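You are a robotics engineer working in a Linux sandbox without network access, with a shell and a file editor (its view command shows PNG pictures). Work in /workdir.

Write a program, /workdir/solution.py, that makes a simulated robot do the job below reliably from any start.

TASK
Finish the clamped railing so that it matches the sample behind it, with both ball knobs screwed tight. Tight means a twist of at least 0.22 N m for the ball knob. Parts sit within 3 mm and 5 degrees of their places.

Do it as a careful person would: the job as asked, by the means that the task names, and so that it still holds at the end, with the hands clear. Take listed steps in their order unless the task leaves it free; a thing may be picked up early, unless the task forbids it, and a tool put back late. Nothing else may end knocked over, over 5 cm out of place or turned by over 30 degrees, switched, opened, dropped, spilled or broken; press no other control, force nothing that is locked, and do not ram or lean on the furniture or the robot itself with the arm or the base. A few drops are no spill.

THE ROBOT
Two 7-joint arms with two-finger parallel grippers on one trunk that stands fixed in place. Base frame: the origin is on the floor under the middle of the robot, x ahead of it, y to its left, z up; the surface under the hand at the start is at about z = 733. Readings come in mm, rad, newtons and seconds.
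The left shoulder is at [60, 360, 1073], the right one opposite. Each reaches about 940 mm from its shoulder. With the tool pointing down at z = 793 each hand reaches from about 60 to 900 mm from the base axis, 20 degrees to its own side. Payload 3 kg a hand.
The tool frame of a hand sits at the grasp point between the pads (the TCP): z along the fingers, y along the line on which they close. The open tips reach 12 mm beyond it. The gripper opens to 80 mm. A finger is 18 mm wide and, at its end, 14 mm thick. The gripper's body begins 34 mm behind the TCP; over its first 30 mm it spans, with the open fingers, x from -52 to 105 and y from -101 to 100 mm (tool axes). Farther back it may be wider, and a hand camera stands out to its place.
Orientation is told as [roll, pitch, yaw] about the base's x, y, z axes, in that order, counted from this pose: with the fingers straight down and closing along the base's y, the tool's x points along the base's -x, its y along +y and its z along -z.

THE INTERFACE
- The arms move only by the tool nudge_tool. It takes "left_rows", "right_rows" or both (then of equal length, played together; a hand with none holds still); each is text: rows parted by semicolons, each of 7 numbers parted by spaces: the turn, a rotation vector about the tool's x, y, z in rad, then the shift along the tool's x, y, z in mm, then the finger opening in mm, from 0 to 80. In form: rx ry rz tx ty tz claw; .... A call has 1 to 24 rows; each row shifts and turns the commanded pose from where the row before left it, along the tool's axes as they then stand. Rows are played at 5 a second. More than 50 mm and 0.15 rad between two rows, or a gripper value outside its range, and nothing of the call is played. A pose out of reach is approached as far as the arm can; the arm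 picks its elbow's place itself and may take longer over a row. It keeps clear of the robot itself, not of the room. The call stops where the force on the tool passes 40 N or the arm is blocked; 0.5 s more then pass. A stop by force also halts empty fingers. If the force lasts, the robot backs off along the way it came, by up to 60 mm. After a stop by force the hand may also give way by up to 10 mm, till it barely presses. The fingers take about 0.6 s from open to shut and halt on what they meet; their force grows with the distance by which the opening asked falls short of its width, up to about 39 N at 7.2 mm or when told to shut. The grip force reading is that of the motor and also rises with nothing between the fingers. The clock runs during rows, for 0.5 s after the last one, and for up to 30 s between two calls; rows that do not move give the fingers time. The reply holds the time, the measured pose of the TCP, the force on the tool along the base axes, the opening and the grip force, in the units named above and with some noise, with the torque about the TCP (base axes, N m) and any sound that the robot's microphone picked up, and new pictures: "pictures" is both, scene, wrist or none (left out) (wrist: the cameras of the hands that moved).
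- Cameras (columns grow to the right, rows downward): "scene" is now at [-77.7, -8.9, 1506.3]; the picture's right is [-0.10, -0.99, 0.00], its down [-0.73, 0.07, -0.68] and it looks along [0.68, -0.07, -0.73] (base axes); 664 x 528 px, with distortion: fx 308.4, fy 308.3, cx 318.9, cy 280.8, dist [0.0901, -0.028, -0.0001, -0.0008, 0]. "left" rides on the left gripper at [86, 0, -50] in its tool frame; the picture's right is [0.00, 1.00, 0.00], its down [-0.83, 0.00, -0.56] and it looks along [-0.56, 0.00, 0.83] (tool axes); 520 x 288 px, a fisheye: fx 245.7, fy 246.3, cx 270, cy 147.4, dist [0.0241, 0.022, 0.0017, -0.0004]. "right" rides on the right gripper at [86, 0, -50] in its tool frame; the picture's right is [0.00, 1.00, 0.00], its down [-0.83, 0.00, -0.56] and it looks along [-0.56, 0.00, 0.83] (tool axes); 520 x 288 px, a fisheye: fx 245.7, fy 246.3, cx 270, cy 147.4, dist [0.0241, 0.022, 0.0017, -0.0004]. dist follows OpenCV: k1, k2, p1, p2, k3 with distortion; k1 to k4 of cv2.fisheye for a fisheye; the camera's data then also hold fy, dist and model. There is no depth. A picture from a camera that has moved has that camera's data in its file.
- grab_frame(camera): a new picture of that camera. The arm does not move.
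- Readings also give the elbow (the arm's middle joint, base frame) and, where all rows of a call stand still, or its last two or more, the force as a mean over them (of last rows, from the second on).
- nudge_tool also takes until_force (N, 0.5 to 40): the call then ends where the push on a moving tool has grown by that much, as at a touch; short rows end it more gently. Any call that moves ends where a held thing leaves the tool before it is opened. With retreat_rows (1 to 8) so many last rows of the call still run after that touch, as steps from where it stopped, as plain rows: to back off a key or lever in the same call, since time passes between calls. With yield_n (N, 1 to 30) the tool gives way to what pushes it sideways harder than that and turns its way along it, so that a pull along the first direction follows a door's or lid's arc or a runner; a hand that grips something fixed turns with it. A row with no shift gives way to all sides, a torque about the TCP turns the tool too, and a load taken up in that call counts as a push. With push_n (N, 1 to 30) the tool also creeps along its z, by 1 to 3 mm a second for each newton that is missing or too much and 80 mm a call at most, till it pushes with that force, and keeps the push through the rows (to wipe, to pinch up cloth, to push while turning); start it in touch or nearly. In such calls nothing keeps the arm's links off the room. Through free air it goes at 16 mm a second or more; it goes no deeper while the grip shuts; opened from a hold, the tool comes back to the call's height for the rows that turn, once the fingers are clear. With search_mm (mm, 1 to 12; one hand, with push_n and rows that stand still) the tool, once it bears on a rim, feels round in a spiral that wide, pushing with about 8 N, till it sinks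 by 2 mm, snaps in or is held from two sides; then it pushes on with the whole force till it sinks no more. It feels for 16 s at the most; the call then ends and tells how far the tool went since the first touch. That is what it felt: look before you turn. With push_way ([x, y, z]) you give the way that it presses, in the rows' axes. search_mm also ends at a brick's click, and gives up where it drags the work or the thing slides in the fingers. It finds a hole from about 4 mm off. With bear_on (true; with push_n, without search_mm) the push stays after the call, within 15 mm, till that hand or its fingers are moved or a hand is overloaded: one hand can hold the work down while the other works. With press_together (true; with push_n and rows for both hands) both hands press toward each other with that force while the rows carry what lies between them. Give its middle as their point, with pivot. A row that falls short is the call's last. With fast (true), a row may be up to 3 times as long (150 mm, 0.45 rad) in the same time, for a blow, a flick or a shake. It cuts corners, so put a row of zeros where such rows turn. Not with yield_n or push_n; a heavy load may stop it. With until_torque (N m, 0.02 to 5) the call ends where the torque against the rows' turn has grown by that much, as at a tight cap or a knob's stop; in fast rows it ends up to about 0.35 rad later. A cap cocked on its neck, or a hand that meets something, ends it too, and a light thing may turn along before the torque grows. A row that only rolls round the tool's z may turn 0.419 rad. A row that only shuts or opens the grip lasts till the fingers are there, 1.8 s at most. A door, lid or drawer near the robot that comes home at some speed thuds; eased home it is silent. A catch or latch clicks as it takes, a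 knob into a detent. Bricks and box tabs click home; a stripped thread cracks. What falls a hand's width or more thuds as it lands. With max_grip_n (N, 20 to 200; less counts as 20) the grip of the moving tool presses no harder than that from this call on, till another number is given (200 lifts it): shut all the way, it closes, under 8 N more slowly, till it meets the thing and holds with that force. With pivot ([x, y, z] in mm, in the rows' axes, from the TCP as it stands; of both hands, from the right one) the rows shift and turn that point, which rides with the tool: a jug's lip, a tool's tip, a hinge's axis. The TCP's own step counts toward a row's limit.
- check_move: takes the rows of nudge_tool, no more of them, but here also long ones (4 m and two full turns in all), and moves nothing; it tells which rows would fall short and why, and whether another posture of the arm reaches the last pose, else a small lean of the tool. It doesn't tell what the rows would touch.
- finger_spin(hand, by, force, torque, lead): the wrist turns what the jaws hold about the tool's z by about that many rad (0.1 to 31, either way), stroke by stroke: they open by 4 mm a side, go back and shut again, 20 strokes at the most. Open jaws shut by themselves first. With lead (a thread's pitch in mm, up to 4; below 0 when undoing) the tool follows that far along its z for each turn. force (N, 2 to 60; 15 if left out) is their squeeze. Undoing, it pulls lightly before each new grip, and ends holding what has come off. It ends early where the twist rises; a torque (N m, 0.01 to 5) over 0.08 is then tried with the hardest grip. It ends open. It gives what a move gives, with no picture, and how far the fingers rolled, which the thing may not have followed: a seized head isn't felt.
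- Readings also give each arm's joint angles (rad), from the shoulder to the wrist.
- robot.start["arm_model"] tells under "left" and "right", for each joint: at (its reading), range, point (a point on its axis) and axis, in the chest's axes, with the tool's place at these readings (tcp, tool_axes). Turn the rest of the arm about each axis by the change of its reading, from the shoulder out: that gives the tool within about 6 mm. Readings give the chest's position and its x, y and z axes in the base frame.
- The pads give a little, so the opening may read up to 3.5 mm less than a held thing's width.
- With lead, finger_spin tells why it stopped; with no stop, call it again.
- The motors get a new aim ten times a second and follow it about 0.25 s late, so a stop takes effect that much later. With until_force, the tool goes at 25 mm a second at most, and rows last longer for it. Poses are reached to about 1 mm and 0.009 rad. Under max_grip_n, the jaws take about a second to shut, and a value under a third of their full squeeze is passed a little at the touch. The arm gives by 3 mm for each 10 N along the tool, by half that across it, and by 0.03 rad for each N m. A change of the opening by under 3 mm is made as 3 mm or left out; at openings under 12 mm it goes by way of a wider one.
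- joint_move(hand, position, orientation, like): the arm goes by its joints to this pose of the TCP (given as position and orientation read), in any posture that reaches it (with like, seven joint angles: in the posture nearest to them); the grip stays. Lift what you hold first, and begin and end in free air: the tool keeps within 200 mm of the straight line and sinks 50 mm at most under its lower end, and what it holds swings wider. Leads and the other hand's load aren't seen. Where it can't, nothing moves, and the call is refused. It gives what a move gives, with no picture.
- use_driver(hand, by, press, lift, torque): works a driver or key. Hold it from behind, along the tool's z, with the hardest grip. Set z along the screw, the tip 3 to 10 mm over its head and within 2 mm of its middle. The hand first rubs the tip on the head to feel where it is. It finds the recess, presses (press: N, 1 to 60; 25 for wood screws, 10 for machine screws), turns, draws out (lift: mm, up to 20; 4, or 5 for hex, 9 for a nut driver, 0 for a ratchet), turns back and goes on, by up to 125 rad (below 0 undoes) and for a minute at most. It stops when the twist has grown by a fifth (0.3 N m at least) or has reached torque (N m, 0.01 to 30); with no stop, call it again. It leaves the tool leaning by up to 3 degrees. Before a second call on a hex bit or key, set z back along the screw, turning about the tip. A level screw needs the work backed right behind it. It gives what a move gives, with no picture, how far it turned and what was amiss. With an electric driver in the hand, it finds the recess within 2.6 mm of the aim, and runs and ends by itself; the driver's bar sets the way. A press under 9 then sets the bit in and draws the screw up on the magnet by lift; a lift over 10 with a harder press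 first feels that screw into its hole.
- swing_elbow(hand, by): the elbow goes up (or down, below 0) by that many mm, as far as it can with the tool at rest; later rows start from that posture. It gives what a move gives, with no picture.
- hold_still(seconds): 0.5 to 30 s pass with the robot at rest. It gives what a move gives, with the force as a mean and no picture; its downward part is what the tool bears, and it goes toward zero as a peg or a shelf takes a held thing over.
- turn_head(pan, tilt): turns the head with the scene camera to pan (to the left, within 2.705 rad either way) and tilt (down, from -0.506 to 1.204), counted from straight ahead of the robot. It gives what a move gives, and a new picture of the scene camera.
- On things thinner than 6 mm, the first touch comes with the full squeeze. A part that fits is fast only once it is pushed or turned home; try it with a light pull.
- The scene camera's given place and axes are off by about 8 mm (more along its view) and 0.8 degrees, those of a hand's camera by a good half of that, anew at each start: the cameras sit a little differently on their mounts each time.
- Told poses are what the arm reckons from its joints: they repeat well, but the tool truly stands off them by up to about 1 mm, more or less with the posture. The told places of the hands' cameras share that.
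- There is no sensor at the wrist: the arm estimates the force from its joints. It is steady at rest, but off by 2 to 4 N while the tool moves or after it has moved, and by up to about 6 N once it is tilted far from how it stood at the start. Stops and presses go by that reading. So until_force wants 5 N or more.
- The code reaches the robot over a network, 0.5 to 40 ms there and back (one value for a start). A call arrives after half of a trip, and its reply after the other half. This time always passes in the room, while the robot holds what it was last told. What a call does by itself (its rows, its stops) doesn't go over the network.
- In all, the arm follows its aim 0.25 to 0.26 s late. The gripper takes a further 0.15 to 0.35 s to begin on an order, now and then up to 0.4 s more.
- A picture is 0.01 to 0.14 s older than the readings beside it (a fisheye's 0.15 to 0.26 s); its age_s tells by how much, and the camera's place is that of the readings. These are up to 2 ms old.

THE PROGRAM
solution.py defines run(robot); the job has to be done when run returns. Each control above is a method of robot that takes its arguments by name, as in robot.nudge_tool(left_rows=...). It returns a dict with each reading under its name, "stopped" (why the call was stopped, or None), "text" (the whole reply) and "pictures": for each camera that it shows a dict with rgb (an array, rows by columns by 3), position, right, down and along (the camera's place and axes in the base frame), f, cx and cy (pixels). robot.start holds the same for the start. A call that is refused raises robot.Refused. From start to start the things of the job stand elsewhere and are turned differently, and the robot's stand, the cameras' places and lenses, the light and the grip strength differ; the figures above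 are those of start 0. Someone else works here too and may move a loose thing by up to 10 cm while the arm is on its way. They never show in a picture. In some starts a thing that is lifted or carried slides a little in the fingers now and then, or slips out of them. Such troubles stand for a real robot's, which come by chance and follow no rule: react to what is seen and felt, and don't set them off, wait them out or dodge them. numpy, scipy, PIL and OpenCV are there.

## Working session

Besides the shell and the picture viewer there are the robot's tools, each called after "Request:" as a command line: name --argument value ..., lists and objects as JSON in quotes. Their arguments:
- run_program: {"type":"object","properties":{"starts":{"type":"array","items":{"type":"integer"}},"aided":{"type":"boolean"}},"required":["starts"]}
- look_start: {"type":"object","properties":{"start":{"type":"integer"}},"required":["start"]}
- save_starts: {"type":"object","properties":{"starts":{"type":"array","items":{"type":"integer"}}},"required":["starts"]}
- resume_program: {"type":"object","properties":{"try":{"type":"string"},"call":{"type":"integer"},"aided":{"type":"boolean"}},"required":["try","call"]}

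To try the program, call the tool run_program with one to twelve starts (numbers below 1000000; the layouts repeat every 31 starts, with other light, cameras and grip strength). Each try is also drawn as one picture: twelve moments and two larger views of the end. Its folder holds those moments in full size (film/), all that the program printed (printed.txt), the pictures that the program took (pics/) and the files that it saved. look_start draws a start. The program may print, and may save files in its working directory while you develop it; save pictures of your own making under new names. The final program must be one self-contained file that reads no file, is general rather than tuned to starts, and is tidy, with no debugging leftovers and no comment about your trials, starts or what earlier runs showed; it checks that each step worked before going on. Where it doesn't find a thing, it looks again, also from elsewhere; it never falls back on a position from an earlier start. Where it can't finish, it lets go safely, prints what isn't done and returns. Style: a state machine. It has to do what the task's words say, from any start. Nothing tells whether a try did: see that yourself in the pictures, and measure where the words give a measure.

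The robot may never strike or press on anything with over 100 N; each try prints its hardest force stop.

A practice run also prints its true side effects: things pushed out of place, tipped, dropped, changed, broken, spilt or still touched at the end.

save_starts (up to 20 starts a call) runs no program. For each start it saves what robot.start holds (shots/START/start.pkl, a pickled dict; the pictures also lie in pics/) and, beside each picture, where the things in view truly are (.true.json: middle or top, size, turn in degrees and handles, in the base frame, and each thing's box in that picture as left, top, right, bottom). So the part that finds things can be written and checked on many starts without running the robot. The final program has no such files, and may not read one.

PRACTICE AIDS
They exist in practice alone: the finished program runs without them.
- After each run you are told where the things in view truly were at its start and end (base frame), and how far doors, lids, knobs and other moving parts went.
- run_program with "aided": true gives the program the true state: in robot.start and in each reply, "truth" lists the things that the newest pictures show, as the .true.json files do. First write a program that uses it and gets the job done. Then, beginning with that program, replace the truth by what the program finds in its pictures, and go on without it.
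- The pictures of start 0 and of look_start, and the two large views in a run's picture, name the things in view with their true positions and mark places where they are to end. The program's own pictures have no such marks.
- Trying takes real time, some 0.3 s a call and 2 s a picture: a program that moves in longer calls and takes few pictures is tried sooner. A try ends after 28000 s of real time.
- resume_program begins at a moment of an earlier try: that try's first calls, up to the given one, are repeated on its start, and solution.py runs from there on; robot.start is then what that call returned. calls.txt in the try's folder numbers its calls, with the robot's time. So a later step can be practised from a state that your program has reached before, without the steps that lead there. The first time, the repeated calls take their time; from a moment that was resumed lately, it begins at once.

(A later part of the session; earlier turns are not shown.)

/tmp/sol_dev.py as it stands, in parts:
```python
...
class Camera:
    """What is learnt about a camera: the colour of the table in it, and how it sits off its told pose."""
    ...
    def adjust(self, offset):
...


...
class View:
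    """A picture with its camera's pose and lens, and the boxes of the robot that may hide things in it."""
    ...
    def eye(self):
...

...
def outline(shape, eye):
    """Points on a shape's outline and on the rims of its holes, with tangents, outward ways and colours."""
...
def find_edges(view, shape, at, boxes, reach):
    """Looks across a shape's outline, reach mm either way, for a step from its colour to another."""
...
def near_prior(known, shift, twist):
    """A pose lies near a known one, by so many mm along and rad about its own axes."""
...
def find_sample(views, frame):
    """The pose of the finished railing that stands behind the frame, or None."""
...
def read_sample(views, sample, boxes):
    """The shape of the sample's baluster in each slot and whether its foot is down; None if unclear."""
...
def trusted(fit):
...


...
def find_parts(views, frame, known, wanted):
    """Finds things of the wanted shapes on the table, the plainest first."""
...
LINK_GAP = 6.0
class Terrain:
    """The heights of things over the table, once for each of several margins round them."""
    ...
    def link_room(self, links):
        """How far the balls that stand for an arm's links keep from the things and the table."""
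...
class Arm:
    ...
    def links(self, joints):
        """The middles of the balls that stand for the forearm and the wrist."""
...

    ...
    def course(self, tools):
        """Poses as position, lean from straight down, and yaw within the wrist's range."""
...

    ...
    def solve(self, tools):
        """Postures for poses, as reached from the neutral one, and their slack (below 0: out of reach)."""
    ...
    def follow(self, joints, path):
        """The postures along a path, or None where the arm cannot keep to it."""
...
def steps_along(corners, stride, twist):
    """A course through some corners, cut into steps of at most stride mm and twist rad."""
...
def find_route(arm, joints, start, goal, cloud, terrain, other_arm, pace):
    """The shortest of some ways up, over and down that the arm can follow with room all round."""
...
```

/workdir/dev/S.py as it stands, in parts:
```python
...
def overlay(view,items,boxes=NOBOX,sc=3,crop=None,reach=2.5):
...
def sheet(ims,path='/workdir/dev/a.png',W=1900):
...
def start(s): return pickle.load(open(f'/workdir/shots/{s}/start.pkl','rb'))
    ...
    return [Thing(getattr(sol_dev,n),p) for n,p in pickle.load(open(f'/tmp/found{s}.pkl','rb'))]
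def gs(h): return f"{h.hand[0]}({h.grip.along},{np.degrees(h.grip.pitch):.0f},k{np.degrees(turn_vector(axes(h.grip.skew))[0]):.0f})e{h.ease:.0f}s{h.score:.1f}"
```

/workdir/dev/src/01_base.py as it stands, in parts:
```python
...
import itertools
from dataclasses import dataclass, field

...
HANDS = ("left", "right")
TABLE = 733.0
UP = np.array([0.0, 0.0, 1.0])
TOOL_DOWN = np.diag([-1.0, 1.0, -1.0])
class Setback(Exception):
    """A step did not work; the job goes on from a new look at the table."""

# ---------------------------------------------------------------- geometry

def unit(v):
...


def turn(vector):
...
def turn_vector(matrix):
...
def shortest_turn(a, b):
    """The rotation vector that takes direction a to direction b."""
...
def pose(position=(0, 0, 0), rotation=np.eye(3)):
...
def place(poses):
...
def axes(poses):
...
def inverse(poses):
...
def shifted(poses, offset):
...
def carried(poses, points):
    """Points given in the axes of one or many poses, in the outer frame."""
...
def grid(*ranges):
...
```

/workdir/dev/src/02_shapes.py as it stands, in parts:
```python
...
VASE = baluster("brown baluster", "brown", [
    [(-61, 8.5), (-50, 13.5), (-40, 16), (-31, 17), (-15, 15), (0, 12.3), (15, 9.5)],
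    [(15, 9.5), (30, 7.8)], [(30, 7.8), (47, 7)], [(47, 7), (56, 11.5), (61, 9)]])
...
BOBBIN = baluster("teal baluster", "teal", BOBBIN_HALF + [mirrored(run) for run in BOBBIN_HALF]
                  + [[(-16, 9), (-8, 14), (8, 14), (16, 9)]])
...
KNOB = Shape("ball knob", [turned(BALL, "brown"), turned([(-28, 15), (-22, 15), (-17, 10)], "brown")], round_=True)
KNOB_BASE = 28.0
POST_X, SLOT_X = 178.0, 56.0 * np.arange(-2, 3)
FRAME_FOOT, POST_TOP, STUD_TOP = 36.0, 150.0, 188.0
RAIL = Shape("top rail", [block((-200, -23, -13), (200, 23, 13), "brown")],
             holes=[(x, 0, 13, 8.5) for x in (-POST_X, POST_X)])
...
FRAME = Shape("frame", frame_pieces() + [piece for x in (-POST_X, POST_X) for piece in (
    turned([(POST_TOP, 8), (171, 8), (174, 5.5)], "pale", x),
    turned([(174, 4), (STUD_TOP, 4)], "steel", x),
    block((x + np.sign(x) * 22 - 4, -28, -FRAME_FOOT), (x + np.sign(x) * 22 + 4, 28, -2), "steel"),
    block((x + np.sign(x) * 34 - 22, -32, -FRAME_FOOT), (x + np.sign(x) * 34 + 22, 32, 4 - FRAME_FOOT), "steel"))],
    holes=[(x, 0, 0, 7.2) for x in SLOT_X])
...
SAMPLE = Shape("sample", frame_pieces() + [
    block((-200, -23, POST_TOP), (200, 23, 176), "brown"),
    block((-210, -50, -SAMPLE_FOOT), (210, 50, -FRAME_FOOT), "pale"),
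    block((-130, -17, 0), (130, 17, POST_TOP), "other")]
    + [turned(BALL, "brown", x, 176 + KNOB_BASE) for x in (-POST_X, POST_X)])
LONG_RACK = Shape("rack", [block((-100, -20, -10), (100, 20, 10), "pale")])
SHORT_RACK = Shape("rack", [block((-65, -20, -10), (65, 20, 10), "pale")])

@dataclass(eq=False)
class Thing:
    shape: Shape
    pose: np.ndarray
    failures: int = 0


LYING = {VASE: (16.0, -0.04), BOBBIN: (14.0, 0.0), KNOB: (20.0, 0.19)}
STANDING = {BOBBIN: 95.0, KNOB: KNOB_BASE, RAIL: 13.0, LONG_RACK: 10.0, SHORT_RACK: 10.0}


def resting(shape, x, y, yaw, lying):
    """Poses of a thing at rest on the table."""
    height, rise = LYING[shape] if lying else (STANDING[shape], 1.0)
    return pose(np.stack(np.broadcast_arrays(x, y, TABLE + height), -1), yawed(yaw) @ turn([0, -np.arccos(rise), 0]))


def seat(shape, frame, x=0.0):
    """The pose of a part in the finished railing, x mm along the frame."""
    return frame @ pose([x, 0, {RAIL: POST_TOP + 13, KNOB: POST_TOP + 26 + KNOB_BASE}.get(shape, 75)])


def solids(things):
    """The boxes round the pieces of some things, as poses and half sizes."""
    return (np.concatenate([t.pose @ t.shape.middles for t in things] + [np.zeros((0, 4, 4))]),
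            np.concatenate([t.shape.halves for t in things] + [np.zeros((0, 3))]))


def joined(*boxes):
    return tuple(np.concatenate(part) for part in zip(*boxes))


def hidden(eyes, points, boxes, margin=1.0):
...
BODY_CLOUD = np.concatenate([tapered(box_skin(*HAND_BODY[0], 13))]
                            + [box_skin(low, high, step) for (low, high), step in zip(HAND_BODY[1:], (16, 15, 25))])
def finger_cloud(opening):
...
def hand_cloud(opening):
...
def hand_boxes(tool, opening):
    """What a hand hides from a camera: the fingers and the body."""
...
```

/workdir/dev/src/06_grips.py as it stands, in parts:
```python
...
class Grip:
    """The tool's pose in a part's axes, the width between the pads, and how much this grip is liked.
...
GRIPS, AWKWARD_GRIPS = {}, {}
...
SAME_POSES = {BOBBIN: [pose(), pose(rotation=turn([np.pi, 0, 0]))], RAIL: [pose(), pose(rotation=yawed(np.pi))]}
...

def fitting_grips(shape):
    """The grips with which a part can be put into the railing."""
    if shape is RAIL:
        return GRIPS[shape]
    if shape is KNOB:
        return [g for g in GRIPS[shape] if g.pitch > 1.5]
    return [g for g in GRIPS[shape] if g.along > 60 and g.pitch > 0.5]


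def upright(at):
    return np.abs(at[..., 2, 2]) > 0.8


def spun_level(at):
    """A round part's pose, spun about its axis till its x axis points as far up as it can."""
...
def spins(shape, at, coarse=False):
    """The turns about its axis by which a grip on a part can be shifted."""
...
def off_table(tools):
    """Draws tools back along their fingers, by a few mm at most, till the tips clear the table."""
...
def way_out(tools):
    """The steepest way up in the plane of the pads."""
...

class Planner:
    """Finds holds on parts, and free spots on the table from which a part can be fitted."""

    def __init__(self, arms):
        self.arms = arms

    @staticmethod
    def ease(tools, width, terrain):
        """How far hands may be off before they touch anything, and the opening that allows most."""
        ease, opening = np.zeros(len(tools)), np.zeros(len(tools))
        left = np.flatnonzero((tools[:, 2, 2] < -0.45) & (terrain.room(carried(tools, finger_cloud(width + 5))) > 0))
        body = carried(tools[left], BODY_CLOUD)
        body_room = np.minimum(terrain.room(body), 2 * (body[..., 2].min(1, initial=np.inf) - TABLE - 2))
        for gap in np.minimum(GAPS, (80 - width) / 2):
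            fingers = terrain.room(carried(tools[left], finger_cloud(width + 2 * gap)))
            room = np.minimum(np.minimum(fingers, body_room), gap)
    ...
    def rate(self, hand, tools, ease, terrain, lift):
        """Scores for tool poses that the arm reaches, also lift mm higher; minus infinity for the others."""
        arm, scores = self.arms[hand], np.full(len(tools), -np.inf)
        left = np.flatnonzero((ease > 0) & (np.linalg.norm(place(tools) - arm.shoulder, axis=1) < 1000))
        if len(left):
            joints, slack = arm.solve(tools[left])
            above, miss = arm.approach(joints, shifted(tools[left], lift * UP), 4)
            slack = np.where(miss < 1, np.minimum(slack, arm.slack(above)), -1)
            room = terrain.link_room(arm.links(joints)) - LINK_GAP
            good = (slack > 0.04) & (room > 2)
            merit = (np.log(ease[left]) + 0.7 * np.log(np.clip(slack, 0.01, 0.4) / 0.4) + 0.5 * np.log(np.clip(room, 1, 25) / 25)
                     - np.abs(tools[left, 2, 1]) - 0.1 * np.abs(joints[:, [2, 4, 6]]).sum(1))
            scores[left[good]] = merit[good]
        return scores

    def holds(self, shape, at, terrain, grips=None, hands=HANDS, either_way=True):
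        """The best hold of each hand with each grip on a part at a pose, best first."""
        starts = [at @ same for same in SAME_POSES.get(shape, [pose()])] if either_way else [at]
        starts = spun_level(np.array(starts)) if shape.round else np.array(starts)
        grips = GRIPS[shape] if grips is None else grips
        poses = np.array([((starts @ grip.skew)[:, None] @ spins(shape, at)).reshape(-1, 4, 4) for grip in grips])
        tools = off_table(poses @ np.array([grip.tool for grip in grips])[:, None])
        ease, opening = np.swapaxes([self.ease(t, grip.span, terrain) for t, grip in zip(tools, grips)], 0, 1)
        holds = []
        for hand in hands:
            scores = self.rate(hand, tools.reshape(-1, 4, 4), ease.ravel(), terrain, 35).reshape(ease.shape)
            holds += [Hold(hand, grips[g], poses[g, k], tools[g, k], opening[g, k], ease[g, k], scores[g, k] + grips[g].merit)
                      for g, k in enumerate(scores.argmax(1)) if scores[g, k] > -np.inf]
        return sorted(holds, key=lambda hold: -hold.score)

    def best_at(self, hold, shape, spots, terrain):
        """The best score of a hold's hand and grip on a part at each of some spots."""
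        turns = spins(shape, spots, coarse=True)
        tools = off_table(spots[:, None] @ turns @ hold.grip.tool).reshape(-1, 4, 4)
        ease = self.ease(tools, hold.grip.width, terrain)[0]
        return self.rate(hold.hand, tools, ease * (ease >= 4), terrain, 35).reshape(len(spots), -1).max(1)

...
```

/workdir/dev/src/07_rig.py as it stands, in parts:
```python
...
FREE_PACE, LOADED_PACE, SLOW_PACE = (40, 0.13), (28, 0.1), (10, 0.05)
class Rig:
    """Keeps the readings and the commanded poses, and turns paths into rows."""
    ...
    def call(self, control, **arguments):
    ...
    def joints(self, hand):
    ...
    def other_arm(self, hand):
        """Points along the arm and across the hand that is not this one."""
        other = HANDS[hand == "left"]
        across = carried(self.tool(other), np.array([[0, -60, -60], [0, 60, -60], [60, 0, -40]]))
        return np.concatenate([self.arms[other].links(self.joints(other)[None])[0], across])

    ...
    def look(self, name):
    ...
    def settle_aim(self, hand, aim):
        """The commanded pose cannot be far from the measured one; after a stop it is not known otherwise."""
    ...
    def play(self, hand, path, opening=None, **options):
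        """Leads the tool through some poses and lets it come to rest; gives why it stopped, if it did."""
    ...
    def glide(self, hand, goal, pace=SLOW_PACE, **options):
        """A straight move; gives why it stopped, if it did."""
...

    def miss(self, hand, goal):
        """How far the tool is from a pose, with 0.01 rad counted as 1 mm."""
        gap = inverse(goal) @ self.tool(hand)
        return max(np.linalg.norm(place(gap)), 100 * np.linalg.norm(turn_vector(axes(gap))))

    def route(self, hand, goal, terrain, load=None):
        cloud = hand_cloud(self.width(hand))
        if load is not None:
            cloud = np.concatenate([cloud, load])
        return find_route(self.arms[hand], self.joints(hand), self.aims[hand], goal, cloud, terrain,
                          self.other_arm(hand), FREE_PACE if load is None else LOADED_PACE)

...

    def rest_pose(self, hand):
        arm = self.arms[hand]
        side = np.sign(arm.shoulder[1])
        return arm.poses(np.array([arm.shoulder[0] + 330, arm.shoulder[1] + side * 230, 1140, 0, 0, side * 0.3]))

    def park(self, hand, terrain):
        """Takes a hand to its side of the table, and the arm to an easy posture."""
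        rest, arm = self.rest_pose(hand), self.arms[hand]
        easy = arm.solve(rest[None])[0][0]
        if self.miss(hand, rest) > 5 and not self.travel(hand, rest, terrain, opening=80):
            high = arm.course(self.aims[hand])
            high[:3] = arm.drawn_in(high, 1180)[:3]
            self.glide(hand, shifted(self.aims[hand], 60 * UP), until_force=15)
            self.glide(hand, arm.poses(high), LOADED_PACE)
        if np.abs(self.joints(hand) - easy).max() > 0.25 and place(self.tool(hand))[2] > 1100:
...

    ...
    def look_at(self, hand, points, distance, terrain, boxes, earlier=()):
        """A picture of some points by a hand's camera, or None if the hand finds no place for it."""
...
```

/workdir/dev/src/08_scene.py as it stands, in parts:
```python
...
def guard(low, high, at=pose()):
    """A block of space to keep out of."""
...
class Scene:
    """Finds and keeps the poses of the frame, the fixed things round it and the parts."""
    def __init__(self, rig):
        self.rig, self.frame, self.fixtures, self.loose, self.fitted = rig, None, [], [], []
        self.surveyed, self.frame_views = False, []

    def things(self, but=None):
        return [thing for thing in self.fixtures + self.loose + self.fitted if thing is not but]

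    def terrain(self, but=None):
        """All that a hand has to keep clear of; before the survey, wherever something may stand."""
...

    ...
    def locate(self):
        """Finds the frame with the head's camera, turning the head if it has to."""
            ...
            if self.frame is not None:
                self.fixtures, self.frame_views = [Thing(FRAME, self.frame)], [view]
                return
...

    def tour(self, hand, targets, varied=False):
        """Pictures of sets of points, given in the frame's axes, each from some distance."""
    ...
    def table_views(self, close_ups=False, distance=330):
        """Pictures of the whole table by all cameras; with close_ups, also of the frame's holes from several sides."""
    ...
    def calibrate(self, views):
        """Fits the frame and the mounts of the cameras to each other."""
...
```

```bash
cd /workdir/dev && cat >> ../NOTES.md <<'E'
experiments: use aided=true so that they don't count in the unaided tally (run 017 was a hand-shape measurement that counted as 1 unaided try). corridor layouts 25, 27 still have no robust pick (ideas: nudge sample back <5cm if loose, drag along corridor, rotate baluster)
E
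python3 - <<'E'
p='src/02_shapes.py'; s=open(p).read()
s=s.replace('''    pose: np.ndarray
    failures: int = 0
''','''    pose: np.ndarray
''')
a=s.index('def seat('); b=s.index('def solids')
s=s[:a]+'''@dataclass(eq=False)
class Seat:
    """A part's place in the frame's axes, how high over it the part first touches, and when its turn comes."""
    shape: Shape
    local: np.ndarray
    entry: float
    stage: int
    part: Thing = None
    tight: bool = False


def railing_seats(pattern):
    """The seats for a pattern of (shape, foot down), in the order of work: vases first, from the posts inward."""
    slots = sorted(zip(SLOT_X, pattern), key=lambda slot: (slot[1][0] is not VASE, -abs(slot[0])))
    return ([Seat(shape, pose([x, 0, 75], turn([0 if foot_down else np.pi, 0, 0])), 14, 0) for x, (shape, foot_down) in slots]
            + [Seat(RAIL, pose([0, 0, POST_TOP + 13]), STUD_TOP - POST_TOP, 1)]
            + [Seat(KNOB, pose([x, 0, POST_TOP + 26 + KNOB_BASE]), 12, 2) for x in (-POST_X, POST_X)])


def aligning(shape, at, goal):
    """The least rigid motion that brings a part to a pose; a round part may end spun about its axis."""
    spin = shortest_turn(at[:3, 2], goal[:3, 2]) if shape.round else turn_vector(axes(goal) @ axes(at).T)
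    return pose(place(goal), turn(spin)) @ pose(-place(at))


def apart(shape, at, goal):
    """By how much a part's middle is shifted from a pose, and its farthest point."""
    moves = np.linalg.norm(carried(aligning(shape, at, goal) @ at, shape.cloud) - carried(at, shape.cloud), axis=1)
    return moves.max()


'''+s[b:]
s=s.replace('"""By how much a part\'s middle is shifted from a pose, and its farthest point."""','"""The farthest that any point of a part is from where it would be at another pose."""')
s=s.replace('''    moves = np.linalg.norm(carried(aligning(shape, at, goal) @ at, shape.cloud) - carried(at, shape.cloud), axis=1)
    return moves.max()
''','''    points = carried(at, shape.cloud)
    return np.linalg.norm(carried(aligning(shape, at, goal), points) - points, axis=1).max()
''')
open(p,'w').write(s)

p='src/06_grips.py'; s=open(p).read()
a=s.index('def fitting_grips'); b=s.index('def upright')
s=s[:a]+'''def pressing_grips(along, radius):
    """Shut fingertips set on a lying baluster, with their end level in the way that it rolls."""
    poses = [(pitch, yaw) for yaw in (0, np.pi) for pitch in (0, -0.25, 0.25, -0.5, 0.5)]
    poses += [(0, yaw) for yaw in np.radians([-150, -120, -90, -60, -30, 30, 60, 90, 120, 150])]
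    down = pose(rotation=turn([0, -np.pi / 2, 0]))
    return [Grip(pose([radius + 9 * abs(np.sin(pitch)), 0, along], turn([yaw, 0, 0]) @ turn([0, pitch, 0])) @ down @ pose(-12 * UP),
                 0, 0, pose(), -abs(pitch) - abs(np.sin(yaw)), pitch, along) for pitch, yaw in poses]


PRESSES = {VASE: pressing_grips(-31, 17), BOBBIN: pressing_grips(0, 14)}


def fitting_grips(seat):
    """The grips with which a part can be put into its seat."""
    grips, up = GRIPS[seat.shape], seat.local[2, 2]
    if seat.shape is KNOB:
        return [g for g in grips if g.pitch > 1.5]
    return grips if seat.shape is RAIL else [g for g in grips if up * g.along > 60 and up * g.pitch > 0.5]


'''+s[b:]
a=s.index('@dataclass\nclass Hold'); b=s.index('class Planner')
s=s[:a]+'''def footprint(shape, poses):
    """A part's points, brought down to where anything that stands beside it is met."""
    return carried(poses, shape.cloud) * [1, 1, 0] + (TABLE + 6) * UP


@dataclass
class Hold:
    """A hand at a grip on a part."""
    hand: str
    grip: Grip
    part_pose: np.ndarray
    tool: np.ndarray
    opening: float
    score: float


'''+s[b:]
s=s.replace("opening[g, k], ease[g, k], scores","opening[g, k], scores")
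s=s.replace('''    def __init__(self, arms):
        self.arms = arms
''','''    def __init__(self, arms):
        self.arms, self.failed = arms, []
''')
s=s.replace('''            scores[left[good]] = merit[good]
        return scores
''','''            scores[left[good]] = merit[good]
        for failed in self.failed:
            scores -= 0.8 * (np.abs((tools - failed) * [50, 50, 50, 1]).max((1, 2)) < 20)
        return scores
''')
a=s.index('    @staticmethod\n    def free_spots')
s=s[:a]+'''    def picks(self, part, terrain):
        """The holds on a loose part; the awkward ones too where the usual ones are poor."""
        holds = self.holds(part.shape, part.pose, terrain)
        if best_score(holds) < GOOD and part.shape in AWKWARD_GRIPS and not upright(part.pose):
            holds += self.holds(part.shape, part.pose, terrain, AWKWARD_GRIPS[part.shape])
        return sorted(holds, key=lambda hold: -hold.score)

    @staticmethod
    def free_spots(shape, frame, terrain):
        """Resting poses on the table before the frame, with room round the part; and that room."""
        yaws = {KNOB: [0], RAIL: [-30, -15, 0, 15, 30, 150, 165, 180, 195, 210]}.get(shape, range(0, 360, 30))
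        x, y, yaw = grid(np.arange(-400, 401, 40), np.arange(80, 340, 30), np.radians(yaws)).T
        spots = frame @ shifted(resting(shape, x, y, yaw, shape in PRESSES), -place(frame)[2] * UP)
        clouds = footprint(shape, spots)
        room = terrain.room(clouds)
        local = carried(inverse(frame), clouds)
        free = (room >= 20) & (np.abs(local[..., 0]).max(1) < 470) & (local[..., 1].max(1) < 350)
        return spots[free], room[free]

    def way_stations(self, part, holds, fits, frame, terrain):
        """Pairs of a hold and a spot to lay the part with it, best where one of the fits takes it up again."""
        spots, room = self.free_spots(part.shape, frame, terrain)
        if not len(spots):
            return []
        later = np.max([self.best_at(fit, part.shape, spots, terrain) + fit.score for fit in fits] + [0 * room - 20], axis=0)
        later += np.log(room) - np.linalg.norm(place(spots) - place(part.pose), axis=1) / 600
        options = []
        for hold in holds:
            near = np.linalg.norm(place(spots)[:, :2] - self.arms[hold.hand].shoulder[:2], axis=1) < 800
            best = np.argsort(np.where(near, -later, np.inf))[:200]
            scores = self.best_at(hold, part.shape, spots[best], terrain) + later[best] + 3 * hold.score
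            options += [(scores[k], hold, spots[best[k]]) for k in np.argsort(-scores)[:12] if scores[k] > -np.inf]
        return [option[1:] for option in sorted(options, key=lambda option: -option[0])]

    def rolls(self, part, terrain):
        """Presses that roll a lying baluster to where it is easier to pick, each with its stroke and that pick's score."""
        across, options = unit(np.cross(part.pose[:3, 2], UP)), []
        for way in (across, -across):
            reached = []
            for distance in (6, 10, 14, 20, 28, 40):
                there = shifted(part.pose, distance * way)
                if terrain.room(footprint(part.shape, there)) < 2.5:
                    break
                reached.append((best_score(self.picks(Thing(part.shape, there), terrain)) - distance / 40, distance))
            score, distance = max(reached, default=(-np.inf, 0))
            for grip, hand in itertools.product(PRESSES[part.shape] if score > -np.inf else [], HANDS):
                tool = spun_level(part.pose) @ grip.tool
                track = min(distance, 10 + 8 * abs(tool[:3, 1] @ way))
                ends = shifted(tool, np.outer([-0.5, 0.5, 1.5], track * way))
                ease = terrain.room(carried(ends, hand_cloud(0)))
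                merit = self.rate(hand, ends, np.minimum(ease, 7), terrain, 35).min() + grip.merit
                if merit > -np.inf:
                    options.append((score + merit / 4, Hold(hand, grip, part.pose, ends[0], 0, score), 2 * track * way))
        return [option[1:] for option in sorted(options, key=lambda option: -option[0])]
'''
s=s.replace('''class Planner:''','''GOOD, FAIR = 1.0, -0.3


def best_score(holds):
    return max((hold.score for hold in holds), default=-np.inf)


class Planner:''')
open(p,'w').write(s)

p='src/07_rig.py'; s=open(p).read()
s=s.replace('''    def miss(self, hand, goal):''','''    def grip(self, hand, *openings):
        """Moves only the fingers, through these openings."""
        self.openings[hand] = float(np.clip(openings[-1], 0, 80))
        rows = "; ".join(f"0 0 0 0 0 0 {opening:.1f}" for opening in np.clip(openings + openings[-1:] * 3, 0, 80))
        self.call("nudge_tool", **{f"{hand}_rows": rows})

    def holding(self, hand):
        return self.openings[hand] == 0 and self.width(hand) > 7

    def miss(self, hand, goal):''')
a=s.index('    def route('); b=s.index('    def rest_pose')
s=s[:a]+'''    def route(self, hand, goal, terrain, load=None, opening=None):
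        cloud = hand_cloud(self.width(hand))
        if opening is not None:
            cloud = np.concatenate([cloud, finger_cloud(opening)])
        if load is not None:
            cloud = np.concatenate([cloud, load])
        return find_route(self.arms[hand], self.joints(hand), self.aims[hand], goal, cloud, terrain,
                          self.other_arm(hand), FREE_PACE if load is None else LOADED_PACE)

    def reaches(self, hand, stops, terrain, load=None):
        """Whether there is a route to the first of some poses, and the arm can go straight on through the others."""
        path, arm = self.route(hand, stops[0], terrain, load), self.arms[hand]
        if path is None:
            return False
        last_stretch = arm.poses(steps_along(arm.course(np.array(stops)), *SLOW_PACE))
        postures = arm.follow(self.joints(hand), np.concatenate([path, last_stretch]))
        return postures is not None and (terrain.link_room(arm.links(postures)) > LINK_GAP).all()

    def travel(self, hand, goal, terrain, load=None, opening=None):
        """Takes the hand, and the points of its load, to a pose through free air; False if there is no way."""
        path = self.route(hand, goal, terrain, load, opening)
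        if path is None:
            return False
        stopped = self.play(hand, path, opening)
        if not stopped and 2 < self.miss(hand, goal) < 40:
            stopped = self.glide(hand, goal)
        if stopped or self.miss(hand, goal) > 4:
            raise Setback(f"the {hand} hand did not get there: {stopped or 'it fell short'}")
        return True

'''+s[b:]
s=s.replace("other = HANDS[hand == \"left\"]\n        across","other = other_hand(hand)\n        across")
open(p,'w').write(s)
p='src/01_base.py'; s=open(p).read()
s=s.replace('''# ---------------------------------------------------------------- geometry
''','''def other_hand(hand):
    return HANDS[hand == "left"]


# ---------------------------------------------------------------- geometry
''')
open(p,'w').write(s)

p='src/08_scene.py'; s=open(p).read()
s=s.replace('''        self.rig, self.frame, self.fixtures, self.loose, self.fitted = rig, None, [], [], []
        self.surveyed, self.frame_views = False, []

    def things(self, but=None):
        return [thing for thing in self.fixtures + self.loose + self.fitted if thing is not but]
''','''        self.rig, self.frame, self.surveyed = rig, None, False
        self.fixtures, self.loose, self.seats = [], [], []

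    def fitted(self):
        return [seat.part for seat in self.seats if seat.part]

    def things(self, but=None):
        return [thing for thing in self.fixtures + self.loose + self.fitted() if thing is not but]

    def missing(self):
        """The shapes of the parts that are neither fitted nor known to lie somewhere."""
        shapes = [seat.shape for seat in self.seats if not seat.part]
        for part in self.loose:
            shapes.remove(part.shape)
        return shapes

    def open_seats(self):
        """The empty seats whose turn it is."""
        empty = [seat for seat in self.seats if not seat.part]
        return [seat for seat in empty if seat.stage == empty[0].stage]
''')
s=s.replace("self.fixtures, self.frame_views = [Thing(FRAME, self.frame)], [view]","self.fixtures = [Thing(FRAME, self.frame)]")
s+='''
    def read_pattern(self, views):
        """Finds the sample and learns from it which baluster goes where."""
        sample = find_sample(views, self.frame)
        if sample is None:
            raise Setback("the sample is not in sight")
        boxes = solids(self.fixtures)
        pattern = read_sample(views, sample, boxes)
        for hand in HANDS:
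            if pattern is None:
                points = carried(inverse(self.frame) @ sample, grid(SLOT_X, [0], [30, 120]))
                views = views + self.tour(hand, [(points, 300), (points, 380)], varied=True)
                self.rig.park(hand, self.terrain())
                pattern = read_sample(views, sample, boxes)
        if pattern is None:
            raise Setback("the sample's balusters cannot be made out")
        self.fixtures.append(Thing(SAMPLE, sample))
        self.seats = railing_seats(pattern)

    def take_stock(self, views):
        """Forgets the loose parts and finds them anew, with the racks that are not known yet."""
        for seat in self.seats:
            if seat.part and self.gone(seat.part, views):
                seat.part, seat.tight = None, False
        self.loose = []
        racks = [shape for shape in (LONG_RACK, SHORT_RACK) if all(thing.shape is not shape for thing in self.fixtures)]
        for thing in find_parts(views, self.frame, self.things(), self.missing() + racks):
            (self.fixtures if thing.shape in racks else self.loose).append(thing)
        self.surveyed = self.surveyed or not self.missing()

    def gone(self, thing, views):
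        """Whether views that have a thing's place in sight do not show it there."""
        found = [find_edges(view, thing.shape, thing.pose, solids(self.things(thing)), 4) for view in views]
        shown = sum((edges.weights > 0.3).sum() for edges in found)
        due = sum(((edges.weights > 0.3) | edges.due).sum() for edges in found)
        return due > 0.3 * len(outline(thing.shape, np.array([300.0, 0, 300]))[0]) and shown < 0.35 * due

    def refit(self, part, views):
        """Corrects a loose part's pose by new views; False if they do not show it about there."""
        def prior(at):
            change = aligning(part.shape, part.pose, at)
            return np.append(turn_vector(axes(change))[:2] / 0.01, (at[2, 3] - part.pose[2, 3]) / 0.7)

        fit = fit_shape(part.shape, part.pose, views, solids(self.things(part)), prior, (8, 5, 3, 2))
        if trusted(fit) and fit.error < 1.5:
            part.pose = fit.pose
        return trusted(fit)

    def frame_in(self, views, boxes):
        """The frame's pose as some views show it, which takes out what they are off by."""
        fit = fit_shape(FRAME, self.frame, views, boxes, near_prior(self.frame, 1.0, 0.001), (3, 2))
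        return fit.pose if trusted(fit) else self.frame
'''
open(p,'w').write(s)
E
cat > src/09_tactics.py <<'E'
# ---------------------------------------------------------------- what to do next

@dataclass
class Step:
    """A hold on a part and what for: to fit it into a seat, to roll it by a stroke, or else to lay it aside."""
    part: Thing
    hold: Hold
    seat: Seat = None
    stroke: np.ndarray = None


def approach_stops(tool):
    """Where the tool pauses on its way down to a pose: high over it, just clear of the part, and there."""
    near = shifted(tool, 30 * way_out(tool))
    return [shifted(near, 65 * UP), near, tool]


class Tactics:
    """Offers next steps, the most useful first."""

    def __init__(self, scene, planner):
        self.scene, self.planner = scene, planner

    def later_terrain(self, part, seats):
        """The terrain, without one part, once some seats are filled."""
        return Terrain(self.scene.things(part) + [Thing(s.shape, self.scene.frame @ s.local) for s in seats if not s.part])

    def finished_terrain(self, part):
        return self.later_terrain(part, [seat for seat in self.scene.seats if seat.stage == 0])

    def fits(self, part, seat, grips=None, hands=HANDS):
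        """The holds with which a part goes into a seat when its turn has come."""
        earlier = [s for s in self.scene.seats[:self.scene.seats.index(seat)] if s.stage < seat.stage]
        return self.planner.holds(seat.shape, self.scene.frame @ seat.local, self.later_terrain(part, earlier),
                                  grips or fitting_grips(seat), hands, either_way=bool(grips))

    def next_fits(self, part):
        """The best few holds that take a part into any empty seat of its shape, scored by the worst seat."""
        seats = [seat for seat in self.scene.seats if seat.shape is part.shape and not seat.part]
        tables = [{(fit.hand, fit.grip): fit for fit in self.fits(part, seat)} for seat in seats]
        fits = [replace(fit, score=min(table[key].score if key in table else -3 for table in tables))
                for key, fit in tables[0].items() if part.shape not in PRESSES or abs(fit.grip.pitch) < 0.9]
        return sorted(fits, key=lambda fit: -fit.score)[:6]

    def lying_on(self, part):
        """The balusters that are propped up on a part."""
        propped = [other for other in self.scene.loose if other is not part and other.shape in PRESSES
                   and not upright(other.pose) and other.pose[2, 3] > max(part.pose[2, 3], TABLE + 16) + 4]
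        return [other for other in propped if Terrain([other]).room(carried(part.pose, part.shape.skin)) < 2.5]

    def hemmed_in(self, part):
        """Whether a part has no fair hold at all, or would lose it once the balusters stand."""
        later = best_score(self.planner.picks(part, self.finished_terrain(part)))
        if later > GOOD:
            return False
        now = best_score(self.planner.picks(part, self.scene.terrain(part)))
        return later < now - 0.2 or (part.shape in PRESSES and not upright(part.pose))

    def direct(self, part, seat, least):
        """Steps that take a part to a seat in one grip."""
        fits = {(fit.hand, fit.grip): fit.score for fit in self.fits(part, seat)}
        picks = self.planner.holds(part.shape, part.pose, self.scene.terrain(part), fitting_grips(seat))
        scores = [(pick.score + fits[pick.hand, pick.grip], pick) for pick in picks
                  if min(pick.score, fits.get((pick.hand, pick.grip), -np.inf) + 1) > least]
        return [(score, Step(part, pick, seat)) for score, pick in scores]

    def aside(self, part, picks):
        """Steps that lay a part where it is easy to fit from."""
        holds = [hold for hand in HANDS for hold in [pick for pick in picks if pick.hand == hand][:4]]
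        pairs = self.planner.way_stations(part, holds, self.next_fits(part), self.scene.frame, self.finished_terrain(part))
        return [Step(part, hold) for hold in {id(hold): hold for hold, _ in pairs}.values()]

    def freeing(self, part):
        """Steps that get a part out of where it lies: by a grip, by rolling it, or by clearing its neighbours."""
        for other in self.lying_on(part):
            yield from self.freeing(other)
        terrain = self.scene.terrain(part)
        picks = self.planner.picks(part, terrain)
        score = best_score(picks)
        if score > FAIR:
            yield from self.aside(part, picks)
        if part.shape in PRESSES and not upright(part.pose):
            rolls = [Step(part, hold, stroke=stroke) for hold, stroke in self.planner.rolls(part, terrain) if hold.score > score + 0.3]
            yield from rolls[:8]
        for other in self.scene.loose:
            if other is not part and Terrain([other]).room(footprint(part.shape, part.pose)) < 35:
                yield from self.aside(other, self.planner.picks(other, self.scene.terrain(other)))
        if score <= FAIR:
            yield from self.aside(part, picks)

    def steps(self):
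        seats = self.scene.open_seats()
        due = [part for part in self.scene.loose if any(seat.shape is part.shape for seat in seats)]
        if seats[0].stage == 0:
            hemmed = [part for part in self.scene.loose if self.hemmed_in(part)]
            for part in sorted(hemmed, key=lambda part: -best_score(self.planner.picks(part, self.scene.terrain(part)))):
                yield from self.freeing(part)
        for shape in dict.fromkeys(seat.shape for seat in seats):
            parts = [part for part in due if part.shape is shape]
            for least in (GOOD - 0.3, -np.inf):
                for seat in (seat for seat in seats if seat.shape is shape):
                    options = [option for part in parts if not self.lying_on(part) for option in self.direct(part, seat, least)]
                    yield from (step for _, step in sorted(options, key=lambda option: -option[0])[:6])
                for part in parts:
                    if least == -np.inf or not (upright(part.pose) or part.laid):
                        yield from self.freeing(part)
E
sed -i 's/^from dataclasses import dataclass, field/from dataclasses import dataclass, field, replace/' src/01_base.py
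python3 - <<'E'
p='/workdir/dev/src/02_shapes.py'; s=open(p).read()
s=s.replace('''    shape: Shape
    pose: np.ndarray

''','''    shape: Shape
    pose: np.ndarray
    laid: bool = False

''',1)
open(p,'w').write(s)
E
cat > src/10_job.py <<'E'
# ---------------------------------------------------------------- the job, as a state machine

class Job:
    """Each state does a step, checks it and returns the next state; a Setback leads to recover."""
    MOST_SETBACKS, MOST_STEPS, MOST_VAIN_SURVEYS = 30, 70, 3
    HOVER = 12.0
    PECKS = np.array([(0, 0, 0), (0, 0, 0), (3.5, 0, 0), (-3.5, 0, 0), (0, 3.5, 0), (0, -3.5, 0)])
    TIGHT_TWIST, THREAD_PITCH = 0.35, 1.25

    def __init__(self, robot):
        self.rig = Rig(robot)
        self.scene, self.planner = Scene(self.rig), Planner(self.rig.arms)
        self.tactics = Tactics(self.scene, self.planner)
        self.step = self.held = self.helper = None
        self.setbacks = self.steps_taken = self.vain_surveys = 0

    # ------------------------------------------------------------ looking

    def study(self):
        """Finds the frame, calibrates the cameras on it, reads the sample and finds the parts."""
        self.scene.park()
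        self.scene.locate()
        views = self.scene.table_views(close_ups=True)
        self.scene.calibrate(views)
        self.scene.read_pattern(views)
        self.scene.take_stock(views)
        return self.survey if self.scene.missing() else self.choose

    def survey(self):
        """Looks over the table again, and from other distances as long as a part is missing."""
        self.scene.park()
        views = []
        for distance in (330, 240, 440):
            views += self.scene.table_views(distance=distance)
            self.scene.take_stock(views)
            if not self.scene.missing():
                break
        return self.choose

    def choose(self):
        scene, rig = self.scene, self.rig
        scene.park()
        self.step = self.helper = None
        self.steps_taken += 1
        if self.steps_taken > self.MOST_STEPS:
            return self.give_up
        view = rig.look("scene")
        if not self.vain_surveys and any(scene.gone(thing, [view]) for thing in scene.loose + scene.fitted()):
            self.vain_surveys += 1
            return self.survey
        for seat in scene.seats:
            if seat.shape is KNOB and seat.part and not seat.tight:
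                return self.return_to_knob
        if not scene.open_seats():
            return self.inspect
        terrain = scene.terrain()
        for step in self.tactics.steps():
            if rig.reaches(step.hold.hand, approach_stops(step.hold.tool), terrain):
                self.step, self.vain_surveys = step, 0
                return self.pick if step.stroke is None else self.roll
        self.vain_surveys += 1
        return self.survey if self.vain_surveys <= self.MOST_VAIN_SURVEYS else self.give_up

    # ------------------------------------------------------------ taking hold

    def home_in(self):
        """Brings the hand to just over its hold, correcting it by two pictures; gives the hold's tool pose."""
        scene, rig, part, hold = self.scene, self.rig, self.step.part, self.step.hold
        hand, tool, planned = hold.hand, hold.tool, part.pose
        if not rig.travel(hand, approach_stops(tool)[0], scene.terrain(), opening=max(hold.opening, 50)):
            raise Setback(f"there is no way to the {part.shape.name}")
        views = []
        for opening in (max(hold.opening, 50), hold.opening):
            views.append(rig.look(hand))
            near_by = [other for other in scene.loose if np.linalg.norm(place(other.pose) - place(tool)) < 250]
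            if not scene.refit(part, views) or any(scene.gone(other, views[-1:]) for other in near_by):
                raise Setback(f"the {part.shape.name}, or a thing beside it, is no longer where it was")
            if apart(part.shape, part.pose, planned) > 8:
                return None
            tool = aligning(part.shape, planned, part.pose) @ hold.tool
            if rig.glide(hand, approach_stops(tool)[1], opening=opening, **({} if views[1:] else {"until_force": 15})):
                raise Setback(f"the hand met something over the {part.shape.name}")
        return tool

    def pick(self):
        rig, part, hold = self.rig, self.step.part, self.step.hold
        hand, tool = hold.hand, self.home_in()
        if tool is None:
            return self.choose
        self.planner.failed.append(tool)
        if rig.glide(hand, tool, until_force=10) and rig.miss(hand, tool) > 4:
            raise Setback(f"the fingers met something beside the {part.shape.name}")
        rig.grip(hand, *np.arange(hold.opening, hold.grip.width, -5), 0)
        if not rig.holding(hand):
            raise Setback(f"the fingers shut beside the {part.shape.name}")
        self.scene.loose.remove(part)
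        self.held = inverse(hold.tool) @ hold.part_pose
        high, near, _ = approach_stops(rig.aims[hand])
        stopped = rig.glide(hand, near, until_force=20) or rig.glide(hand, high)
        if stopped:
            raise Setback(f"the {part.shape.name} did not come up: {stopped}")
        self.measure([rig.look(hand)])
        self.planner.failed.pop()
        return self.carry

    def roll(self):
        """Presses on a baluster with shut fingertips and draws them sideways; it rolls half as far."""
        scene, rig, part, stroke = self.scene, self.rig, self.step.part, self.step.stroke
        hand, tool = self.step.hold.hand, self.home_in()
        if tool is None:
            return self.choose
        self.planner.failed.append(tool)
        rig.glide(hand, shifted(tool, 4 * UP))
        if not rig.glide(hand, shifted(tool, -6 * UP), (2, 0.05), until_force=8) or rig.miss(hand, tool) > 5:
            raise Setback(f"the fingertips did not find the top of the {part.shape.name}")
        rig.glide(hand, shifted(rig.aims[hand], stroke), (3, 0.05), until_force=12)
        rig.glide(hand, shifted(rig.aims[hand], 6 * UP), (2, 0.05))
        rig.glide(hand, shifted(rig.aims[hand], 90 * UP), opening=50)
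        before, part.pose = part.pose, shifted(part.pose, stroke / 2)
        if not scene.refit(part, [rig.look(hand)]):
            raise Setback(f"the {part.shape.name} did not roll as it should")
        if apart(part.shape, part.pose, before) > 3:
            self.planner.failed.pop()
        return self.choose

    def measure(self, views):
        """Finds how the held part lies in the hand, also after it has slid or swung."""
        rig, part, hand = self.rig, self.step.part, self.step.hold.hand
        if not rig.holding(hand):
            raise Setback(f"the {part.shape.name} has left the fingers")
        tool, boxes, fits = rig.tool(hand), solids(self.scene.things()), []
        for swing, slide in itertools.product((0, -0.2, 0.2, -0.45, 0.45, -0.8, 0.8, -1.2, 1.2), (0, -10, 10)):
            guess = tool @ pose(rotation=turn([0, swing, 0])) @ self.held @ pose(slide * np.eye(3)[2 * part.shape.round])
            fits.append(fit_shape(part.shape, guess, views, boxes, near_prior(guess, [5, 1, 5], [0.04, 0.1, 0.04]), (8, 5, 3, 2)))
            if trusted(fits[-1]) and fits[-1].support > 0.7:
                break
        best = max(fits, key=lambda fit: fit.count * trusted(fit))
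        if trusted(best):
            self.held = inverse(tool) @ best.pose
        part.pose = tool @ self.held
        return trusted(best)

    # ------------------------------------------------------------ putting down

    def grip_in_use(self):
        width = self.rig.width(self.step.hold.hand) + 1
        return replace(self.step.hold.grip, tool=inverse(self.held), width=width, span=width, skew=pose(), merit=0)

    def carry(self):
        """Takes the part over its seat; if it has none or cannot get there, over a free spot of the table."""
        rig, step, terrain = self.rig, self.step, self.scene.terrain()
        hand, shape, grip = step.hold.hand, step.part.shape, self.grip_in_use()
        load = carried(self.held, shape.cloud)

        def goes_to(holds, lift):
            for hold in holds:
                over = shifted(hold.tool, lift * UP)
                if rig.reaches(hand, [over, hold.tool], terrain, load):
                    step.hold = replace(hold, grip=step.hold.grip)
                    return rig.travel(hand, over, terrain, load)
            return False

        if step.seat and goes_to(self.planner.each_hold(shape, self.scene.frame @ step.seat.local, terrain, grip, hand),
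                                 step.seat.entry + self.HOVER):
            return self.fit
        step.seat = None
        stations = self.planner.way_stations(step.part, [replace(step.hold, grip=grip)], self.tactics.next_fits(step.part),
                                             self.scene.frame, self.tactics.finished_terrain(step.part))
        for _, spot in stations:
            if goes_to(self.planner.each_hold(shape, spot, terrain, grip, hand)[:2], 30):
                return self.lay_down
        raise Setback(f"there is no place for the {shape.name}")

    def straighten(self, goal, lift):
        """Moves the hand so that the part hangs lift mm over a pose; gives how far it was off."""
        rig, part, hand = self.rig, self.step.part, self.step.hold.hand
        over = shifted(goal, lift * UP)
        change, off = aligning(part.shape, part.pose, over), apart(part.shape, part.pose, over)
        aim = change @ rig.aims[hand]
        if not self.scene.terrain().room(carried(shifted(aim, -lift * UP), BODY_CLOUD)):
            raise Setback(f"the {part.shape.name} lies too far askew in the fingers")
        if off > 0.5 and rig.glide(hand, aim):
            raise Setback(f"the {part.shape.name} met something")
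        part.pose = rig.tool(hand) @ self.held
        return off

    def lower(self, height, force):
        """Lowers the part till it bears; gives how far it then is over a height."""
        rig, part, hand = self.rig, self.step.part, self.step.hold.hand
        rig.glide(hand, shifted(rig.aims[hand], (height - 3 - part.pose[2, 3]) * UP), (5, 0.05), until_force=force)
        if not rig.holding(hand):
            raise Setback(f"the {part.shape.name} has left the fingers")
        part.pose = rig.tool(hand) @ self.held
        return part.pose[2, 3] - height

    def let_go(self):
        rig, hand = self.rig, self.step.hold.hand
        rig.grip(hand, rig.width(hand) + 4, max(self.step.hold.opening, rig.width(hand) + 7))
        self.held = None
        high, near, _ = approach_stops(rig.aims[hand])
        if rig.glide(hand, near, until_force=15) or rig.glide(hand, high):
            raise Setback("the hand caught on something as it left")

    def lay_down(self):
        scene, rig, part, hold = self.scene, self.rig, self.step.part, self.step.hold
        self.measure([rig.look(hold.hand)])
        self.straighten(hold.part_pose, 30)
        if self.lower(hold.part_pose[2, 3], 8) > 12:
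            raise Setback(f"something is in the way under the {part.shape.name}")
        self.let_go()
        part.pose, part.laid = hold.part_pose, True
        scene.loose.append(part)
        if not scene.refit(part, [rig.look(hold.hand)]):
            raise Setback(f"the {part.shape.name} did not stay where it was laid")
        return self.choose

    # ------------------------------------------------------------ fitting

    def close_views(self, at):
        """Pictures of the part in work by the working hand and, where it finds a place to look from, the other."""
        rig, hand, shape = self.rig, self.step.hold.hand, self.step.part.shape
        views, helper = [rig.look(hand)], other_hand(hand)
        if self.helper:
            return views + [rig.look(helper)]
        things = self.scene.things()
        terrain = Terrain(things + [Thing(shape, at)] + ([] if self.scene.surveyed else self.scene.guards()))
        boxes = joined(solids(things), hand_boxes(rig.tool(hand), 40))
        view = rig.look_at(helper, carried(at, shape.cloud[::max(1, len(shape.cloud) // 20)]), 260, terrain, boxes, views)
        self.helper = helper if view else None
        return views + [view] if view else views

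    def fit(self):
        """Lines the part up over its seat by sight and lowers it; tries again, and beside, if it stays high."""
        scene, rig, part, seat, hand = self.scene, self.rig, self.step.part, self.step.seat, self.step.hold.hand
        lift, local = seat.entry + self.HOVER, inverse(scene.frame) @ self.step.hold.part_pose
        for peck in self.PECKS:
            for _ in range(3):
                views = self.close_views(rig.tool(hand) @ self.held)
                seen = self.measure(views)
                goal = shifted(scene.frame_in(views, solids([part] + scene.things(scene.fixtures[0]))) @ local, peck)
                if self.straighten(goal, lift) < 5 or not seen:
                    break
            above = self.lower(goal[2, 3], 15 if part.shape is RAIL else 10)
            if part.shape is KNOB and 8.5 < above < 15:
                rig.play(hand, [], push_n=10, search_mm=5)
                above = (rig.tool(hand) @ self.held)[2, 3] - goal[2, 3]
            if above < (9 if part.shape is KNOB else 3):
                return self.screw if part.shape is KNOB else self.release
            rig.glide(hand, shifted(rig.aims[hand], (lift - above) * UP), until_force=20)
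        raise Setback(f"the {part.shape.name} does not go into its place")

    def confirm(self, seat, part):
        """Checks by sight that a part sits in its seat."""
        scene, at = self.scene, self.scene.frame @ seat.local
        views = self.close_views(at)
        boxes = solids(scene.things(part))
        fit = fit_shape(part.shape, at, views, boxes, near_prior(at, 2, 0.02), (8, 5, 3, 2))
        at = scene.frame_in(views, solids(scene.things(scene.fixtures[0]))) @ seat.local
        if not trusted(fit) or apart(part.shape, fit.pose, at) > 4:
            raise Setback(f"the {part.shape.name} does not sit in its place")

    def release(self):
        part, seat = self.step.part, self.step.seat
        self.let_go()
        seat.part, part.pose = part, self.scene.frame @ seat.local
        self.confirm(seat, part)
        return self.choose

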